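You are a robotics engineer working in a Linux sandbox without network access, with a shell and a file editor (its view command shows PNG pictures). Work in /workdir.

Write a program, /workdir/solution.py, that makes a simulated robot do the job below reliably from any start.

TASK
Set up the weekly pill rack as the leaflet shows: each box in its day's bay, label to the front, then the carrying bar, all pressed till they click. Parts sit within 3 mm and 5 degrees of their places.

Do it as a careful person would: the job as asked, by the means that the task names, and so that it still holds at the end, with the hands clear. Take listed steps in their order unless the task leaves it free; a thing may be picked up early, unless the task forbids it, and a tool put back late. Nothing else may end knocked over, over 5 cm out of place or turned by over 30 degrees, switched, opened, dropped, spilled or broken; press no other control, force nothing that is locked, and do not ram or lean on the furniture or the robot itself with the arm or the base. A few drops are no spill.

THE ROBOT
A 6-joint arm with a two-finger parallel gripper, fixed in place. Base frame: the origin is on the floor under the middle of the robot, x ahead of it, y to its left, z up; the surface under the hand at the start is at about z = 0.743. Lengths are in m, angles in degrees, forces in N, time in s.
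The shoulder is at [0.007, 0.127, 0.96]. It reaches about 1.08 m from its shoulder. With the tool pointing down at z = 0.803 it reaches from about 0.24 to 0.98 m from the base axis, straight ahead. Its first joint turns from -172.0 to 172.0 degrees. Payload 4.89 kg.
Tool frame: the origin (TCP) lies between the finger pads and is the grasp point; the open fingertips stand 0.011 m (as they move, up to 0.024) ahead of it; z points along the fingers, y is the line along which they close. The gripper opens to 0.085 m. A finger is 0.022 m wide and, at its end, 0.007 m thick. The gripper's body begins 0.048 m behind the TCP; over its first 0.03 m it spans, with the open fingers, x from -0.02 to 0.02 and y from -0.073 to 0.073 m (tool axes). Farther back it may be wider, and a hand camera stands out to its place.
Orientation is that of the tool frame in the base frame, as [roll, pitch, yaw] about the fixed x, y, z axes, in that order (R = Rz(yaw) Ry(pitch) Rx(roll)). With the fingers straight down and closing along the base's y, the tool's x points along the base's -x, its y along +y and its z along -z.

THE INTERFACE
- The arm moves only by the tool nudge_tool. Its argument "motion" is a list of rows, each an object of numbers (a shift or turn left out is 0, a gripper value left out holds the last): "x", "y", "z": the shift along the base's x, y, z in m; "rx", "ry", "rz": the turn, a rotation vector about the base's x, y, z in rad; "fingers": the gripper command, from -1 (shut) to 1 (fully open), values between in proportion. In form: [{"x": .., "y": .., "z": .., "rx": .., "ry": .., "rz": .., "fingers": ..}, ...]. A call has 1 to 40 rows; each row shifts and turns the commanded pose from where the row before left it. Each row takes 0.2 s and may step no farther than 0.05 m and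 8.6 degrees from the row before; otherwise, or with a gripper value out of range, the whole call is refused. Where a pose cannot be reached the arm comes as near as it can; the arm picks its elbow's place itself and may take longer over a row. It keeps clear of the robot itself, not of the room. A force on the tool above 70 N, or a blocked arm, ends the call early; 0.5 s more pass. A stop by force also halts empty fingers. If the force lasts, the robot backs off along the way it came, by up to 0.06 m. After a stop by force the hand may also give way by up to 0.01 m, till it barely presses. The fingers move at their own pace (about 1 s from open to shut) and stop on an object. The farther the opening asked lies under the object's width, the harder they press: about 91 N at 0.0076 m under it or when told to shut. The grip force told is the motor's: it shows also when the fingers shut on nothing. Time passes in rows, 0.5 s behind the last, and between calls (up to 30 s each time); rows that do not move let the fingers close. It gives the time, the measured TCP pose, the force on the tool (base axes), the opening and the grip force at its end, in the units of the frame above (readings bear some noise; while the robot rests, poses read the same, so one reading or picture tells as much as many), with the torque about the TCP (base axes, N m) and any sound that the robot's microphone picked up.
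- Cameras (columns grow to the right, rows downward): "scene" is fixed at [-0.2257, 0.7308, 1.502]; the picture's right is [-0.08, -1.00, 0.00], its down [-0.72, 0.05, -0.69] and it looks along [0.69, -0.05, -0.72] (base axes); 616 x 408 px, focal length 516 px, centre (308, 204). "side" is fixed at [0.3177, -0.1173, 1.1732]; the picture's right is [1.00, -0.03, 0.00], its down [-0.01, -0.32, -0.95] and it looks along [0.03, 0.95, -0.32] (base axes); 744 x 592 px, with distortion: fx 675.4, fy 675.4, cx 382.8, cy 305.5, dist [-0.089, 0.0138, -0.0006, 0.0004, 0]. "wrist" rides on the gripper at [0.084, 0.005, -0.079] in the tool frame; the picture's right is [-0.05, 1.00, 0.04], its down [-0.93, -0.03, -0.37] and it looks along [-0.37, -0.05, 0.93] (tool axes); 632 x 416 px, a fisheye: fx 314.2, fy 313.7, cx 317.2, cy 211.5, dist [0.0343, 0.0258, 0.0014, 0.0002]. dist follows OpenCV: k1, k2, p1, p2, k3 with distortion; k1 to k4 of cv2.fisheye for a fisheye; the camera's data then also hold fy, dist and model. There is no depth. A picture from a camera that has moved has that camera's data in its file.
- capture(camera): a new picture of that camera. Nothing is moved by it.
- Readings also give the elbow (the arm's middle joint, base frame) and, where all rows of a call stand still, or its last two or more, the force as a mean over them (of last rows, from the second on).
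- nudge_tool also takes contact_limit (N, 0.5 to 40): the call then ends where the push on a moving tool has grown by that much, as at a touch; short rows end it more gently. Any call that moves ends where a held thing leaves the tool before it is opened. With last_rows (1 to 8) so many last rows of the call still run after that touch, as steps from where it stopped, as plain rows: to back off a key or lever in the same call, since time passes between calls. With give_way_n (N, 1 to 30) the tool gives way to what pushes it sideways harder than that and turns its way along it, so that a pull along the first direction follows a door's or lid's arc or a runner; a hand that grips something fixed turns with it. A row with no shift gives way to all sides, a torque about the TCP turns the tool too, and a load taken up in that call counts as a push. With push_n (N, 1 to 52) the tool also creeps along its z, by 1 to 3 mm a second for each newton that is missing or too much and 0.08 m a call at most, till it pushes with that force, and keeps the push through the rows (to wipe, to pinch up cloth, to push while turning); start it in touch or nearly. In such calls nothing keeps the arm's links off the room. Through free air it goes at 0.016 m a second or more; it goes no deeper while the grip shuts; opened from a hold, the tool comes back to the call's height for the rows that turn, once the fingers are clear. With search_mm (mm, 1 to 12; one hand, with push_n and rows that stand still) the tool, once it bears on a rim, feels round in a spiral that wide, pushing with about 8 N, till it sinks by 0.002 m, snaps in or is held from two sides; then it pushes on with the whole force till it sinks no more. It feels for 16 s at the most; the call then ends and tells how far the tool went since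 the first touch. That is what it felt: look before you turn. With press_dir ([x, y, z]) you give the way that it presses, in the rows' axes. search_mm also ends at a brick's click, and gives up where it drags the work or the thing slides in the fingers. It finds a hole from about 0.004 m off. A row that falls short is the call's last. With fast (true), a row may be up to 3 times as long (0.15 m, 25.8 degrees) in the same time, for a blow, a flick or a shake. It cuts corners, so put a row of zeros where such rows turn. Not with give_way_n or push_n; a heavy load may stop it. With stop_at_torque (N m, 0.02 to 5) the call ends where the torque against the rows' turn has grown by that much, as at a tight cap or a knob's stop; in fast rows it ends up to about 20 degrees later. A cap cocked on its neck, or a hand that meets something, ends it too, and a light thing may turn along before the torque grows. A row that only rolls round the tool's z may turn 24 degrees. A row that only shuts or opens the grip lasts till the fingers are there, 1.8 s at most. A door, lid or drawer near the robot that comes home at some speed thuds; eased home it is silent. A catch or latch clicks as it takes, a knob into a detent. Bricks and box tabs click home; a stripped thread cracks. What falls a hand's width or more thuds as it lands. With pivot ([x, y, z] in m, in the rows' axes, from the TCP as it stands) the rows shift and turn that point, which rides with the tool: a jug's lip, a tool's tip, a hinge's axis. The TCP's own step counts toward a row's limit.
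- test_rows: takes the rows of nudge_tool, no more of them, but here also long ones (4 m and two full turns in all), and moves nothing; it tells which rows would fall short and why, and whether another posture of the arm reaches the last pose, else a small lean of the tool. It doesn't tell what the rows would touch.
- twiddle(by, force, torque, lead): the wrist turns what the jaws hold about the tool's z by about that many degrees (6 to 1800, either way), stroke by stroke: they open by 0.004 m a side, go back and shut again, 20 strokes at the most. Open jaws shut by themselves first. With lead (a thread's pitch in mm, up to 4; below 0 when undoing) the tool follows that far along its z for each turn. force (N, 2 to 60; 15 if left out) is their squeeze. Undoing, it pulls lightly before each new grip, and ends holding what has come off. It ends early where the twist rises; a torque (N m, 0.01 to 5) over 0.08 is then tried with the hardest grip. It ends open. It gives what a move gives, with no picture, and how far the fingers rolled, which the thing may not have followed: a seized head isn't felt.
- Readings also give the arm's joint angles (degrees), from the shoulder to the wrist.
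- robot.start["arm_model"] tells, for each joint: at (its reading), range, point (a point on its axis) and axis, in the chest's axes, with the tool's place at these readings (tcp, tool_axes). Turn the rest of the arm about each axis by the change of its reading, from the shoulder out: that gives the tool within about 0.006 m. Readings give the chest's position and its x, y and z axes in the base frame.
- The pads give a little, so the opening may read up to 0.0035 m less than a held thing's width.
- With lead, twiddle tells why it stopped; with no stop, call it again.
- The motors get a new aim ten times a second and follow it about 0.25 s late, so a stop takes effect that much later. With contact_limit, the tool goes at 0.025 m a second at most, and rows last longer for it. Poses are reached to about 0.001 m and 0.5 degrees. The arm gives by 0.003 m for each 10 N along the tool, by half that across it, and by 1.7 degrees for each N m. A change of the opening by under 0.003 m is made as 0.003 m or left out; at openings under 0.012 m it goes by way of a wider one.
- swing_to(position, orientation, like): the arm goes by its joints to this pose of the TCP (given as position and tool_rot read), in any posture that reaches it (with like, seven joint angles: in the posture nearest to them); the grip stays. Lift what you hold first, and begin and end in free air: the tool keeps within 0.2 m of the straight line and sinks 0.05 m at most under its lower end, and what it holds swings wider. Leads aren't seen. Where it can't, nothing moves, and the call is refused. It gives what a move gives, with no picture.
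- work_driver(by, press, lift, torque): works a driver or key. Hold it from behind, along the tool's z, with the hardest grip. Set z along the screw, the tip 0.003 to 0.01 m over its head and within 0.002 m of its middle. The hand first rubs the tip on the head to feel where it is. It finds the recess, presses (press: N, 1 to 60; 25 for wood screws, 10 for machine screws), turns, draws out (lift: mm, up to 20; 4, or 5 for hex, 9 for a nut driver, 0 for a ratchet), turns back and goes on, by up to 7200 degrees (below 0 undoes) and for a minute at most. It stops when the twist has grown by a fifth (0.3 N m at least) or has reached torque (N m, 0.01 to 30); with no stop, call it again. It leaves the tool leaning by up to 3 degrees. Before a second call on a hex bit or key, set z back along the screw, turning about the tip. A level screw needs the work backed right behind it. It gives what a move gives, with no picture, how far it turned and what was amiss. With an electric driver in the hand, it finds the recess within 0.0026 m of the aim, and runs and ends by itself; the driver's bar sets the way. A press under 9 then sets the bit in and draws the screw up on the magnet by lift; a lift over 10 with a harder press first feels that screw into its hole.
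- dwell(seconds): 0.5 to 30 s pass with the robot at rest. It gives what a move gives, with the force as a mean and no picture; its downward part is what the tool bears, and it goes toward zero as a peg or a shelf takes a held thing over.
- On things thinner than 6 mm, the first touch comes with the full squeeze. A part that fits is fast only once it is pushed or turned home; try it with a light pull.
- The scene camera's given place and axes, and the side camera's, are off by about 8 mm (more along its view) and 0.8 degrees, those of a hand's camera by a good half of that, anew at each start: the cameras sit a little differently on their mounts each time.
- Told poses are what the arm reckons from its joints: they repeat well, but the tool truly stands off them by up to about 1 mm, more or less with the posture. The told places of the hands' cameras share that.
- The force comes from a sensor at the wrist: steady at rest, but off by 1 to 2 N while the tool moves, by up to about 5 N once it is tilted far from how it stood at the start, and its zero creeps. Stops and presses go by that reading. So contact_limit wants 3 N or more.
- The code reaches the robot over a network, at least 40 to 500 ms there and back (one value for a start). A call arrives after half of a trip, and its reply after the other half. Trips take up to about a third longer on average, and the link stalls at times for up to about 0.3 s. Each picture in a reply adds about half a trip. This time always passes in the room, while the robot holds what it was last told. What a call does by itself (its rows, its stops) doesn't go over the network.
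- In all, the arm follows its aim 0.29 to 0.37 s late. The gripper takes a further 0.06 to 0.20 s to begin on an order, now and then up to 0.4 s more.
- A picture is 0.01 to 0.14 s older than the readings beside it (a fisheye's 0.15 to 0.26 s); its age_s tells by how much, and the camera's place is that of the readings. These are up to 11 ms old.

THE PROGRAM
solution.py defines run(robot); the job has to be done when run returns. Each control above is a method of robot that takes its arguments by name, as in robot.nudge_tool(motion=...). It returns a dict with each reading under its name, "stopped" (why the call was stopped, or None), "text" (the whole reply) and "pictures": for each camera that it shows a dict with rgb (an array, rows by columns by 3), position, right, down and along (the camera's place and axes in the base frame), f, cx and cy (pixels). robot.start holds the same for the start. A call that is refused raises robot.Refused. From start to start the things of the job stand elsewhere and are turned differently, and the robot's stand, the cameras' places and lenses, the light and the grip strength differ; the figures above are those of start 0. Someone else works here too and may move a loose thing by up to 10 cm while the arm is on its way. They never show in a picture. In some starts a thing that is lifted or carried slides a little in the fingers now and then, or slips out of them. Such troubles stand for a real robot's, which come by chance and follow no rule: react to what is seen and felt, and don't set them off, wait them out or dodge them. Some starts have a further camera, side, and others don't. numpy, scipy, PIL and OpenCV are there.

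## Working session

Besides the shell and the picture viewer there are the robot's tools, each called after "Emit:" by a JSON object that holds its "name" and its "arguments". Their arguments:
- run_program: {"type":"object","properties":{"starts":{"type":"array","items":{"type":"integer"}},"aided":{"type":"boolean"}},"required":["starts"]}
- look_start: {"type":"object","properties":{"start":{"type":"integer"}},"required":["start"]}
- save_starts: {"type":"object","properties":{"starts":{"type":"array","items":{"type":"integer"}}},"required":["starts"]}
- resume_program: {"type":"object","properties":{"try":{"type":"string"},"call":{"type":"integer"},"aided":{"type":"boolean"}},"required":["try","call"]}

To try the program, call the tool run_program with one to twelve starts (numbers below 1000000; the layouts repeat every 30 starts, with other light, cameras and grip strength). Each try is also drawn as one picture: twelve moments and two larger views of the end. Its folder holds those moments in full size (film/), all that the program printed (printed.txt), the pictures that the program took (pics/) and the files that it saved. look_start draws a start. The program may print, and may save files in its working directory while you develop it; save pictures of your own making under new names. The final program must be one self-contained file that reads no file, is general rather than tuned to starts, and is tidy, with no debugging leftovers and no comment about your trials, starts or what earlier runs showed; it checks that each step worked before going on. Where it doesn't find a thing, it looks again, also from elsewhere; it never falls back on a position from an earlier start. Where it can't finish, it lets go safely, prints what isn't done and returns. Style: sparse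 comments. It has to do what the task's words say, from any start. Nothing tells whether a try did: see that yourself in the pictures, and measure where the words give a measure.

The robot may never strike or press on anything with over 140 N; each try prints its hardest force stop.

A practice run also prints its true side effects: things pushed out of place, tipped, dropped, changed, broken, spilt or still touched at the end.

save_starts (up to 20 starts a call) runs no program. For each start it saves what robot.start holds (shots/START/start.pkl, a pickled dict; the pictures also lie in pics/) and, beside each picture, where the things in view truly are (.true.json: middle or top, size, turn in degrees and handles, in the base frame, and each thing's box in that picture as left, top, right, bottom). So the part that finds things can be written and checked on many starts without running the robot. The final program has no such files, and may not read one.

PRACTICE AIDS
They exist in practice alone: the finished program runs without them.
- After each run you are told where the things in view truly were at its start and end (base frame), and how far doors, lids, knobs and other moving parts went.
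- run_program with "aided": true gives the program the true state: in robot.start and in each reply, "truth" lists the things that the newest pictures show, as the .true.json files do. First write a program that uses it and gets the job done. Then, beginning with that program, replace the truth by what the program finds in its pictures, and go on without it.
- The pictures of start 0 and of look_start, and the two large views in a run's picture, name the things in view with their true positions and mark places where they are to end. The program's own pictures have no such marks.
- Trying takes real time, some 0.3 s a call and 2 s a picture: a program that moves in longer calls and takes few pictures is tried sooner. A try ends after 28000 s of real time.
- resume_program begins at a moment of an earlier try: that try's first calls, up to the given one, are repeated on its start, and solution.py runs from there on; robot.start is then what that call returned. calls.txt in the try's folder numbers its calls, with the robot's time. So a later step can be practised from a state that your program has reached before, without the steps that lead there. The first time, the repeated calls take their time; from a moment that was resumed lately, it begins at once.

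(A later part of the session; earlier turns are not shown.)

```bash
cd /workdir && ls && cat src/10_geometry.py src/20_view.py
```

```text
base.py
boxes.pkl
cal.pkl
fit0.py
geo.py
lib.py
mk_dbg.sh
mont.py
o1.py
pics
prep.py
rec.py
runs
shots
solution.py
src
start0
t_bar.py
t_box.py
t_dims.py
t_miss.py
t_txt.py
tmp
x3.npy
"""Sets up the weekly pill rack: the seven boxes from Monday to Sunday, then the carrying bar."""
from collections import namedtuple
from itertools import product

import cv2
import numpy as np
from scipy.ndimage import gaussian_filter1d
from scipy.optimize import least_squares
from scipy.spatial.transform import Rotation

MM = 1e-3
DEG = np.pi / 180
X, Y, Z = np.eye(3)
TABLE_Z = 0.743
DAYS = ('Monday', 'Tuesday', 'Wednesday', 'Thursday', 'Friday', 'Saturday', 'Sunday')

# Nominal sizes; one measured scale applies to all of them.
# Rack frame: on the board midway between the posts, x towards Sunday, y away from the day strip.
PITCH = 35 * MM
FLOOR, RIM, SHOULDER, PIN_TOP = 7.5 * MM, 18.5 * MM, 41.8 * MM, 52.5 * MM
POST_X = 135.6 * MM
# Box frame: at its middle, z out of the lid, the label at the -y end.
BOX = np.array([13.8, 24.1, 15.5]) * MM
LABEL = np.array([-12.75, 12.75, -22.65, -9.8]) * MM
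# Bar frame: under its middle, x along it.
BEAM = np.array([[-147.3, -8.6, 0], [147.3, 8.6, 10]]) * MM
HANDLE = np.array([[-40.5, -6.2, 33.5], [40.5, 6.2, 43.3]]) * MM
UPRIGHT = np.array([[32.5, -6, 10], [40.5, 6, 34]]) * MM


# ---------------------------------------------------------------- geometry

def pose(p=(0, 0, 0), yaw=0.0):
    T = turn(Z * yaw)
    T[:3, 3] = p
    return T


def turn(rotvec):
    T = np.eye(4)
    T[:3, :3] = Rotation.from_rotvec(rotvec).as_matrix()
    return T


def nudged(T, d):
    """T shifted by d[:3] and turned about its own origin by d[3:], both in the outer axes."""
    d = np.asarray(d, float)
    out = np.broadcast_to(T, d.shape[:-1] + (4, 4)).copy()
    out[..., :3, 3] += d[..., :3]
    if d.shape[-1] > 3:
        out[..., :3, :3] = Rotation.from_rotvec(d[..., 3:]).as_matrix() @ out[..., :3, :3]
    return out


def rotate(T, v):
    return v @ np.swapaxes(T[..., :3, :3], -1, -2)


def place(T, points):
    return rotate(T, np.asarray(points, float)) + (T[:3, 3] if T.ndim == 2 else T[:, None, :3, 3])


inv = np.linalg.inv
norm = np.linalg.norm


def wrap(angle):
    return (angle + np.pi) % (2 * np.pi) - np.pi


def bearing(v):
    return np.arctan2(v[1], v[0])


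def gap(A, B):
    """Shift and turn from A to B, in the outer axes."""
    return np.r_[B[:3, 3] - A[:3, 3], Rotation.from_matrix(B[:3, :3] @ A[:3, :3].T).as_rotvec()]


def hand(p, heading, lean=0.0):
    """Tool pose with the fingers down and the camera behind them; a lean points them ahead."""
    return pose(p, heading) @ turn(Y * (np.pi - lean))


def block(T, lo, hi):
    """An upright block in the frame T, as its own pose and half sizes."""
    lo, hi = np.asarray(lo, float), np.asarray(hi, float)
    return T @ pose((lo + hi) / 2), np.abs(hi - lo) / 2


def hidden(eye, points, blocks):
    out = np.zeros(len(points), bool)
    for T, half in blocks:
        back = inv(T)
        start = place(back, eye)
        way = place(back, points) - start + 1e-12
        a, b = (-half - start) / way, (half - start) / way
        near, far = np.minimum(a, b).max(1), np.maximum(a, b).min(1)
        out |= (near < far) & (near < 1) & (far > 0)
    return out


def clearance(points, blocks):
    gaps = [norm(np.maximum(np.abs(place(inv(T), points)) - half, 0), axis=1).min() for T, half in blocks]
    return min(gaps, default=1.0)


def grid(*axes):
    return np.stack(np.meshgrid(*axes, indexing='ij'), -1).reshape(-1, len(axes))


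# ---------------------------------------------------------------- pictures

class View:
    """A picture with its camera; mount corrects the told camera pose, in the camera's axes."""

    def __init__(self, picture, mount=np.zeros(6), tool=None, opening=0.0, balance=1.0):
        self.rgb = (picture['rgb'] * balance).astype(np.float32)
        u, _, vt = np.linalg.svd(np.array([picture[k] for k in ('right', 'down', 'along')], float).T)
        self.told = pose(picture['position'])
        self.told[:3, :3] = u @ vt
        self.focal = np.array([picture['f'], picture.get('fy', picture['f'])])
        self.centre = np.array([picture['cx'], picture['cy']])
        self.dist = np.array(picture.get('dist', np.zeros(4)), float)
        self.fisheye = picture.get('model') == 'fisheye'
        self.size = np.array(self.rgb.shape[1::-1])
        self.tool = tool
        self.fingers = [] if tool is None else finger_blocks(tool, opening)
        self.remount(mount)

    def remount(self, mount):
        self.camera = self.told @ nudged(np.eye(4), mount)
        self.eye = self.camera[:3, 3]

    def project(self, points):
        q = (points - self.eye) @ self.camera[:3, :3]
        r = np.hypot(q[..., 0], q[..., 1]) + 1e-12
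        k = self.dist
        if self.fisheye:
            t = np.arctan2(r, q[..., 2])
            s = t * t
            t = t * (1 + s * (k[0] + s * (k[1] + s * (k[2] + s * k[3]))))
        else:
            t = np.minimum(r / np.maximum(q[..., 2], 1e-6), 1.2)
            t = t * (1 + k[0] * t ** 2 + k[1] * t ** 4)
        return q[..., :2] * (t / r)[..., None] * self.focal + self.centre

    def sees(self, points, blocks=()):
        uv = self.project(points)
        inside = ((uv > 6) & (uv < self.size - 7)).all(1)
        return inside & ~hidden(self.eye, points, [*blocks, *self.fingers])

    def sample(self, image, points):
        return pick(image, self.project(points))


def pick(image, uv):
    flat = uv.reshape(-1, 2).astype(np.float32)
    rows = np.pad(flat, ((0, -len(flat) % 1024), (0, 0))).reshape(-1, 1024, 2)
    values = cv2.remap(image, rows, None, cv2.INTER_LINEAR)
    return values.reshape(-1, *image.shape[2:])[:len(flat)].reshape(uv.shape[:-1] + image.shape[2:])


def finger_blocks(tool, opening):
    y = opening / 2
    shapes = (([-.013, y - .001, -.035], [.013, y + .014, .025]), ([-.022, y - .012, -.1], [.022, y + .04, -.017]))
    return [block(tool, np.multiply(lo, [1, s, 1]), np.multiply(hi, [1, s, 1])) for lo, hi in shapes for s in (-1, 1)]


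def saturation(rgb):
    return 1 - (rgb.min(-1) + 4) / (rgb.max(-1) + 4)


def ground(T, half_x, half_y, step):
    """A regular grid of points in the xy plane of T."""
    xs, ys = np.arange(-half_x, half_x, step), np.arange(-half_y, half_y, step)
    return place(T, grid(xs, ys, [0.0])).reshape(len(xs), len(ys), 3)


def patches(mask, points, step, areas):
    """Middle, direction, length, width and fill of each patch of a mask over a ground grid."""
    count, labels, stats, _ = cv2.connectedComponentsWithStats(mask.astype(np.uint8), connectivity=4)
    for i in range(1, count):
        area = stats[i, cv2.CC_STAT_AREA] * step ** 2
        if areas[0] < area < areas[1]:
            inside = points[labels == i]
            (x, y), (a, b), angle = cv2.minAreaRect(inside[:, :2].astype(np.float32))
            yaw = (angle + 90 * (b > a)) * DEG
            yield np.array([x, y, inside[0, 2]]), yaw, max(a, b), min(a, b), area / ((a + step) * (b + step))


# ---------------------------------------------------------------- edge models

# Per point: place, direction, the way out of its face, the normal of the face beyond, kind.
Edges = namedtuple('Edges', 'points along out beyond kind')
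ANY, DARKER, OUTLINE = range(3)


def edge(a, b, out, kind, step, beyond=(0, 0, 0), trim=3 * MM):
    a, b = np.asarray(a, float), np.asarray(b, float)
    length = norm(b - a)
    count = max(2, int((length - 2 * trim) / step) + 1)
    along = (b - a) / length
    return [(a + along * s, along, out, beyond, kind) for s in np.linspace(trim, length - trim, count)]


def frame_edges(x0, x1, y0, y1, z, kind, step, sign=1):
    return (edge([x0, y0, z], [x1, y0, z], -sign * Y, kind, step) + edge([x0, y1, z], [x1, y1, z], sign * Y, kind, step)
            + edge([x0, y0, z], [x0, y1, z], -sign * X, kind, step) + edge([x1, y0, z], [x1, y1, z], sign * X, kind, step))


def gather(rows):
    return Edges(*(np.array(column) for column in zip(*rows)))


def rack_edges():
    rows = frame_edges(-124.9 * MM, 124.9 * MM, -29.7 * MM, 29.7 * MM, RIM, DARKER, 7 * MM)
    for x in (np.arange(7) - 3) * PITCH:
        rows += frame_edges(x - 14.95 * MM, x + 14.95 * MM, -25.25 * MM, 25.25 * MM, RIM, DARKER, 7 * MM, -1)
    return gather(rows)


def rack_blocks(T, scale):
    shapes = [([-.151, -.031, 0], [.151, .031, FLOOR - .0004]), ([-.122, -.049, 0], [.122, -.031, FLOOR - .0004]),
              ([-.1245, -.0293, 0], [.1245, .0293, RIM - .0004])]
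    for x in (-POST_X, POST_X):
        shapes += [([x - .008, -.008, 0], [x + .008, .008, SHOULDER]), ([x - .005, -.005, 0], [x + .005, .005, PIN_TOP])]
    return [block(T, np.multiply(lo, scale), np.multiply(hi, scale)) for lo, hi in shapes]


def block_edges(lo, hi, kind, step, top_kind):
    rows = []
    for axis, a, b in product(range(3), (0, 1), (0, 1)):
        i, j = (axis + 1) % 3, (axis + 2) % 3
        ends = np.array([lo, hi], float)
        ends[:, i], ends[:, j] = ends[a, i], ends[b, j]
        out, beyond = np.eye(3)[i] * (2 * a - 1), np.eye(3)[j] * (2 * b - 1)
        rows += edge(*ends, out, top_kind if (out + beyond)[2] > 0 else kind, step, beyond)
    return rows


def box_blocks(T, scale):
    return [(T, (BOX - np.array([0.2, 0.2, 0.7]) * MM) * scale)]


def bar_edges():
    rows = block_edges(*BEAM, OUTLINE, 4 * MM, ANY) + block_edges(*HANDLE, OUTLINE, 3 * MM, OUTLINE)
    for x, a in product((-POST_X, POST_X), np.arange(16) * np.pi / 8):
        radial = np.array([np.cos(a), np.sin(a), 0])
        rows.append((np.array([x, 0, BEAM[1, 2]]) + 4.7 * MM * radial, np.cross(Z, radial), -radial, np.zeros(3), DARKER))
    return gather(rows)


def bar_blocks(T, scale):
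    shapes = (BEAM, HANDLE, UPRIGHT, UPRIGHT - (UPRIGHT[:, 0].sum(), 0, 0))
    return [block(T, (lo + 0.2 * MM) * scale, (hi - 0.2 * MM) * scale) for lo, hi in shapes]


RACK_EDGES = rack_edges()
BAR_EDGES = bar_edges()
BOX_OUTLINE = block_edges(0.5 * MM * Z - BOX, BOX - 0.5 * MM * Z, OUTLINE, 3 * MM, OUTLINE)
LABEL_OUTLINE = frame_edges(*LABEL, BOX[2], DARKER, 1.5 * MM)
BLANK_EDGES = gather(BOX_OUTLINE)
LABEL_EDGES = gather(LABEL_OUTLINE)
BOX_EDGES = gather(BOX_OUTLINE + LABEL_OUTLINE)


# ---------------------------------------------------------------- fitting

Match = namedtuple('Match', 'view points pixels normals tried')
Fit = namedtuple('Fit', 'pose support count')


def match(view, edges, T, scale, blocks, reach):
    """Finds the picture's edge within reach (pixels) of each visible point of the model."""
    points = place(T, edges.points * scale)
    out, beyond = rotate(T, edges.out), rotate(T, edges.beyond)
    sight = view.eye - points
    outline = (sight * out).sum(1) * (sight * beyond).sum(1) <= 0
    keep = view.sees(points, blocks) & (outline | (edges.kind == ANY))
    if not keep.any():
        return Match(view, np.zeros((0, 3)), np.zeros((0, 2)), np.zeros((0, 2)), 0)
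    points, kind = points[keep], edges.kind[keep, None]
    uv = view.project(points)
    along = view.project(points + 1e-4 * rotate(T, edges.along[keep])) - uv
    along /= norm(along, axis=1, keepdims=True) + 1e-12
    normal = along[:, ::-1] * [-1, 1]
    normal *= np.sign(((view.project(points + 1e-4 * (out + beyond)[keep]) - uv) * normal).sum(1, keepdims=True))

    steps = np.arange(-reach - 2, reach + 2.01, 0.5)
    spots = uv[:, None, None] + steps[:, None, None] * normal[:, None, None] + np.arange(-2, 3)[:, None] * along[:, None, None]
    profile = pick(view.rgb, spots).mean(2)
    slope = 2 * gaussian_filter1d(profile, 1.4, axis=1, order=1)
    strength = norm(slope, axis=2)
    fitting = (kind != DARKER) | (slope.sum(2) < 0)
    peak = (strength >= np.roll(strength, 1, 1)) & (strength > np.roll(strength, -1, 1)) & (strength > 4)
    merit = (peak & fitting & (np.abs(steps) <= reach)) * strength * np.exp(-0.5 * (steps / reach) ** 2)
    found = merit.max(1) > 0
    best = merit.argmax(1)[found]
    a, b, c = (strength[found, best + i] for i in (-1, 0, 1))
    offset = steps[best] + 0.25 * (a - c) / np.minimum(a - 2 * b + c, -1e-6)
    return Match(view, edges.points[keep][found], uv[found] + offset[:, None] * normal[found], normal[found], len(points))


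def misfit(matches, T, scale):
    return np.concatenate([((m.view.project(place(T, m.points * scale)) - m.pixels) * m.normals).sum(1) for m in matches])


def solve(errors, start, spread):
    """Least squares that shrugs off stray errors (pixels), with a prior of that spread about zero."""
    def terms(u):
        e = errors(u * spread) / 0.5
        return np.r_[np.sign(e) * np.sqrt(np.log1p(e * e)), u]
    return least_squares(terms, start / spread, method='lm', max_nfev=200).x * spread


def rate(matches, T, scale):
    good = int((np.abs(misfit(matches, T, scale)) < 1.0).sum())
    return Fit(T, good / max(sum(m.tried for m in matches), 1), good)


def refine(views, edges, body, T, scale, spread, blocks=(), reaches=(5, 3, 2)):
    """Moves T, by about spread at most, till the model's edges lie on those of the pictures."""
    d = np.zeros(6)
    for reach in reaches:
        now = nudged(T, d)
        matches = [match(v, edges, now, scale, [*blocks, *body(now, scale)], reach) for v in views]
        d = solve(lambda step: misfit(matches, nudged(T, step), scale), d, spread)
    return rate(matches, nudged(T, d), scale)


def support(views, edges, T, scale, blocks):
    return rate([match(v, edges, T, scale, blocks, 2) for v in views], T, scale)


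def leeway(xy, z, tilt, yaw):
    """Spread of a pose in the base axes, from mm and degrees."""
    return np.maximum([xy * MM, xy * MM, z * MM, tilt * DEG, tilt * DEG, yaw * DEG], 1e-7)


def search(score, seeds, spread, count=3000, rounds=4):
    """Random search for the best pose, narrowing around the best ones so far."""
    rng = np.random.default_rng(0)
    best = np.array(seeds)
    for _ in range(rounds):
        tries = nudged(best[np.arange(count) % len(best)], rng.uniform(-1, 1, (count, 6)) * spread)
        tries = np.concatenate([best, tries])
        scores = np.concatenate([score(part) for part in np.array_split(tries, len(tries) // 500 + 1)])
        order = np.argsort(-scores)[:12]
        best, spread, count = tries[order], spread * 0.35, min(count, 500)
    return best[0], scores[order[0]]
```

```bash
cd /workdir && cat src/30_rack.py src/40_boxes.py src/45_loose.py src/60_arm.py rec.py mk_dbg.sh prep.py
```

```text
# ---------------------------------------------------------------- finding the rack

def rack_guesses(views):
    """Poses of pale patches of the rack's size within reach, the likeliest first."""
    step = 3 * MM
    points = ground(pose([0, 0, TABLE_Z + RIM]), 1.15, 1.15, step)
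    found = []
    for view, tint in product(views, (0, 1.5)):
        rgb = view.sample(cv2.GaussianBlur(view.rgb, (0, 0), 0.8), points)
        pale = cv2.morphologyEx(rgb.min(2) - tint * np.ptp(rgb, axis=2), cv2.MORPH_CLOSE, np.ones((3, 3)))
        for level in range(20, 250, 6):
            for p, yaw, length, width, fill in patches(pale > level, points, step, (0.012, 0.036)):
                if 0.27 < length < 0.38 and 0.065 < width < 0.115 and fill > 0.55 and 0.35 < norm(p[:2]) < 0.98:
                    found.append((p, yaw))
    guesses = []
    while found:
        groups = [[f for f in found if norm(f[0] - p) < 0.04] for p, _ in found]
        group = max(groups, key=len)
        p, yaw = group[len(group) // 2]
        guesses.append(pose(p - RIM * Z, yaw + np.pi * (np.sin(bearing(p) - yaw) < 0)))
        found = [f for f in found if norm(f[0] - p) > 0.08]
    return guesses


def spot_rack(view, guesses, scale, spread, blocks=()):
    """The rack's pose as one picture shows it, searched for widely around the guesses."""
    grey = cv2.GaussianBlur(view.rgb.min(2), (0, 0), 1.0)
    inner, outer = (scale * (RACK_EDGES.points + s * 2 * MM * RACK_EDGES.out) for s in (-1, 1))

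    def contrast(poses):
        return np.clip(view.sample(grey, place(poses, inner)) - view.sample(grey, place(poses, outer)), -20, 20).mean(1)

    fits = [refine([view], RACK_EDGES, rack_blocks, search(contrast, [T], spread, 5000)[0], scale,
                   leeway(3, 5, 0.7, 1), blocks, (3, 2, 2)) for T in guesses]
    return max(fits, key=lambda fit: fit.count)


def calibrate(views, seen):
    """Rack pose, scale and camera mount that agree with all views; seen is the rack's pose in each."""
    matches = [match(v, RACK_EDGES, T, 1.0, rack_blocks(T, 1.0), 2) for v, T in zip(views, seen)]
    start = pose(seen[-1][:3, 3], bearing(seen[-1][:3, 0]))
    spread = np.r_[leeway(30, 30, 0, 3), np.array([5, 5, 9]) * MM, [0.6 * DEG] * 3, 0.05]

    def errors(x):
        for v in views:
            v.remount(x[6:12])
        return misfit(matches, nudged(start, x[:6]), 1 + x[12])

    x = least_squares(lambda u: np.r_[errors(u * spread), u], np.zeros(13)).x * spread
    for _ in range(2):
        x = solve(errors, x, spread)
        errors(x)
        T, scale = nudged(start, x[:6]), 1 + x[12]
        matches = [match(v, RACK_EDGES, T, scale, rack_blocks(T, scale), 2) for v in views]
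    return rate(matches, T, scale), scale, x[6:12]


# ---------------------------------------------------------------- finding the boxes

LABEL_MIDDLE = np.array([0, LABEL[2:].mean(), BOX[2]])
LABEL_SPOTS = LABEL_MIDDLE + grid(np.linspace(-11, 11, 8), np.linspace(-5, 5, 4), [0]) * MM
LID_SPOTS = BOX[2] * Z + grid(np.linspace(-11.5, 11.5, 5), np.linspace(-7.5, 21.5, 6), [0]) * MM
AROUND_LID = np.array([p + 2.5 * MM * out for p, _, out, _, _ in
                       frame_edges(-BOX[0], BOX[0], -BOX[1], BOX[1], BOX[2], ANY, 5 * MM)])


def hue(rgb):
    r, g, b = np.moveaxis(rgb, -1, 0)
    return np.arctan2(np.sqrt(3) * (g - b), 2 * r - g - b)


def lid_colour(view, T, scale):
    return np.median(view.sample(view.rgb, place(T, LID_SPOTS * scale)), 0)


def labels(view, region, half_x, half_y):
    """Places in the plane of the region that show dark print on a pale ground."""
    points = ground(region, half_x, half_y, MM)
    rgb = view.sample(view.rgb, points)
    paper = cv2.morphologyEx(rgb, cv2.MORPH_CLOSE, cv2.getStructuringElement(cv2.MORPH_ELLIPSE, (9, 9)))
    ink = (1 - (rgb.mean(2) + 20) / (paper.mean(2) + 20)) * (np.ptp(rgb, axis=2) < 0.3 * paper.min(2)) * (paper.min(2) > 70)
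    ink = cv2.GaussianBlur(ink, (0, 0), 4.5)
    coloured = cv2.dilate(cv2.erode(saturation(cv2.blur(rgb, (3, 3))), np.ones((11, 11))), np.ones((37, 37))) > 0.1
    return points[coloured & (ink > 0.025) & (ink == cv2.dilate(ink, np.ones((11, 11))))]


def upright_boxes(view, region, half_x, half_y, scale, blocks):
    """Fits of the boxes that stand on the region, found by their labels."""
    angle, sat = hue(view.rgb), saturation(view.rgb)
    tint = np.minimum(sat / 0.1, 2)
    looks = np.dstack([tint * np.cos(angle), tint * np.sin(angle), 1.2 * sat, 0.7 * np.log(view.rgb.max(2) + 10)]).astype(np.float32)

    def likeness(poses):
        poses = poses @ pose(-LABEL_MIDDLE * scale)
        lid, label, around = (view.sample(looks, place(poses, s * scale)) for s in (LID_SPOTS, LABEL_SPOTS, AROUND_LID))
        unlike = [np.minimum(norm(c - lid.mean(1, keepdims=True), axis=2), 1).mean(1) for c in (lid, label, around)]
        return unlike[1] + unlike[2] - 2 * unlike[0] + np.minimum(2 * lid[..., 2].mean(1), 0.5) - label[..., 2].mean(1)

    fits = []
    for p in labels(view, region @ pose(2 * BOX[2] * scale * Z), half_x, half_y):
        T, score = search(likeness, [pose(p)], leeway(6, 0, 0, 180), 2500, 3)
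        T = T @ pose(-LABEL_MIDDLE * scale)
        if score > 1.3 and saturation(lid_colour(view, T, scale)) > 0.1:
            fit = refine([view], BOX_EDGES, box_blocks, T, scale, leeway(3, 0.3, 0, 5), blocks, (3, 2, 2))
            label = support([view], LABEL_EDGES, fit.pose, scale, blocks)
            if fit.support > 0.6 and fit.count > 55 and label.count > 11:
                fits.append(fit)
    fits.sort(key=lambda fit: -fit.count)
    return [f for i, f in enumerate(fits) if all(norm(gap(f.pose, g.pose)[:3]) > 0.02 for g in fits[:i])]


def lettering(view, T, scale, half_x, half_y):
    """The print around the origin of T, at two pixels to the nominal millimetre."""
    spots = grid(np.arange(-half_x, half_x, 0.5), np.arange(-half_y, half_y, 0.5), [0]) * MM * scale
    grey = view.sample(view.rgb.max(2), place(T, spots)).reshape(int(4 * half_x), -1)
    return cv2.GaussianBlur(grey, (0, 0), 1.0) - cv2.GaussianBlur(grey, (0, 0), 5.0)


# ---------------------------------------------------------------- finding things by their colour

def colour_mask(view, angle, width, least):
    """How far each pixel has that hue, with at least that saturation."""
    rgb = cv2.GaussianBlur(view.rgb, (0, 0), 0.8)
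    near = np.clip(2.5 - 2 * np.abs(wrap(hue(rgb) - angle)) / width, 0, 1)
    return (near * np.clip(4 * saturation(rgb) / least - 3.5, 0, 1) * (rgb.max(2) > 18)).astype(np.float32)


def outline_score(views, masks, edges, scale):
    """A score of poses: the model should fill its mask and no more."""
    masks = [cv2.GaussianBlur(m, (0, 0), 1.5) for m in masks]
    points, out, beyond = (a[edges.kind != DARKER][::3] for a in (edges.points, edges.out, edges.beyond))
    inner, outer = (points * scale + s * 1.5 * MM * (out + beyond) for s in (-1, 1))

    def score(poses):
        total = 0
        for view, mask in zip(views, masks):
            spots = place(poses, inner)
            sight = view.eye - spots
            outline = (sight * rotate(poses, out)).sum(2) * (sight * rotate(poses, beyond)).sum(2) < 0
            contrast = view.sample(mask, spots) - view.sample(mask, place(poses, outer))
            total = total + (contrast * outline).sum(1) / (outline.sum(1) + 1e-9)
        return total / len(views)
    return score


def spot_bar(views, angle, board, scale, blocks):
    """Fit of the bar, standing or lying on or near the board, or None."""
    masks = [colour_mask(v, angle, 22 * DEG, 0.16) for v in views]
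    points = ground(board @ pose(BEAM[1, 2] * Z), 0.5, 0.35, 2 * MM)
    score = outline_score(views, masks, BAR_EDGES, scale)
    seeds = [pose(p - BEAM[1, 2] * Z, yaw) for v, m in zip(views, masks)
             for p, yaw, length, width, _ in patches(v.sample(m, points) > 0.5, points, 2 * MM, (0.003, 0.02))
             if length > 0.2 and width < 0.13]
    if not seeds:
        return None
    T, merit = search(score, seeds, leeway(25, 0, 0, 6), 4000)
    fit = refine(views, BAR_EDGES, bar_blocks, T, scale, leeway(3, 0.7, 0.1, 1), blocks)
    return fit, merit


# ---------------------------------------------------------------- the arm

class Arm:
    def __init__(self, robot):
        self.robot = robot
        self.mount = np.zeros(6)
        self.read(robot.start)
        self.camera = inv(self.tool) @ View(robot.start['pictures']['wrist']).told

    def read(self, reply):
        self.reply = reply
        self.tool = pose(reply['position'])
        self.tool[:3, :3] = Rotation.from_euler('xyz', reply['tool_rot'], degrees=True).as_matrix()
        self.opening = reply['gripper_width']

    def nudge(self, rows, **options):
        self.read(self.robot.nudge_tool(motion=rows, **options))

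    def shift(self, d, step=0.04, rest=2, **options):
        count = int(np.ceil(max(norm(d[:3]) / step, norm(d[3:]) / 0.14, 1e-6)))
        row = dict(zip(('x', 'y', 'z', 'rx', 'ry', 'rz'), map(float, d / count)))
        self.nudge([row] * count + [{}] * rest, **options)

    def move(self, T, **options):
        self.shift(gap(self.tool, T), **options)

    def look(self):
        return View(self.robot.capture(camera='wrist')['pictures']['wrist'], self.mount, self.tool, self.opening)

    def viewpoint(self, target, heading, distance, lean=0.0):
        T = hand(np.zeros(3), heading, lean)
        return nudged(T, target - place(T @ self.camera, np.array([0, -0.17, 0.985]) * distance))

    def look_at(self, *where):
        self.move(self.viewpoint(*where), rest=3)
        return self.look()




import pickle as _pk
_run = run


class _Rec:
    def __init__(self, robot):
        self._r = robot; self.start = robot.start; self.Refused = robot.Refused
        self.log = [('start', {}, robot.start)]

    def __getattr__(self, name):
        def f(**kw):
            r = getattr(self._r, name)(**kw)
            self.log.append((name, kw, r))
            return r
        return f


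def run(robot):
    r = _Rec(robot)
    try:
        _run(r)
    finally:
        _pk.dump(r.log, open('log.pkl', 'wb'))
cat src/[1234]*.py > lib.py; sed -i 's/^        if score > 1.. and/        DBG.append([p, score, T])\n&/; s/^            if fit.support > 0.6 and/            DBG[-1] += [fit.support, fit.count, label.support, label.count]\n&/; 2i DBG = []' lib.py
from lib import *
import pickle, glob
np.set_printoptions(suppress=True,linewidth=200,precision=2)
def views_of(log,mount=np.zeros(6)):
    V=[];last=None
    for n,kw,r in log:
        if 'position' in r: last=r
        if n=='capture' and kw['camera']=='wrist':
            T=pose(last['position']); T[:3,:3]=Rotation.from_euler('xyz',last['tool_rot'],degrees=True).as_matrix()
            V.append(View(r['pictures']['wrist'],mount,T,last['gripper_width']))
    return V
if __name__=='__main__':
    out={}
    for d in sorted(glob.glob('runs/00[56]_start*')):
        log=pickle.load(open(d+'/log.pkl','rb')); V=views_of(log)
        tr={t['name'][:3]:t for n,k,r in log for t in r['truth']}
        T=pose(tr['wei']['centre'][:2]+[tr['wei']['foot_top_z'][0]],tr['wei']['yaw']*DEG)@pose(.009*Y)
        seen=[spot_rack(v,[T],1.0,leeway(20,20,0,1.5)).pose for v in V[1:8]]
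        fit,scale,mount=calibrate(V[1:8],seen)
        out[d]=(fit.pose,scale,mount,tr)
    pickle.dump(out,open('cal.pkl','wb'))
```

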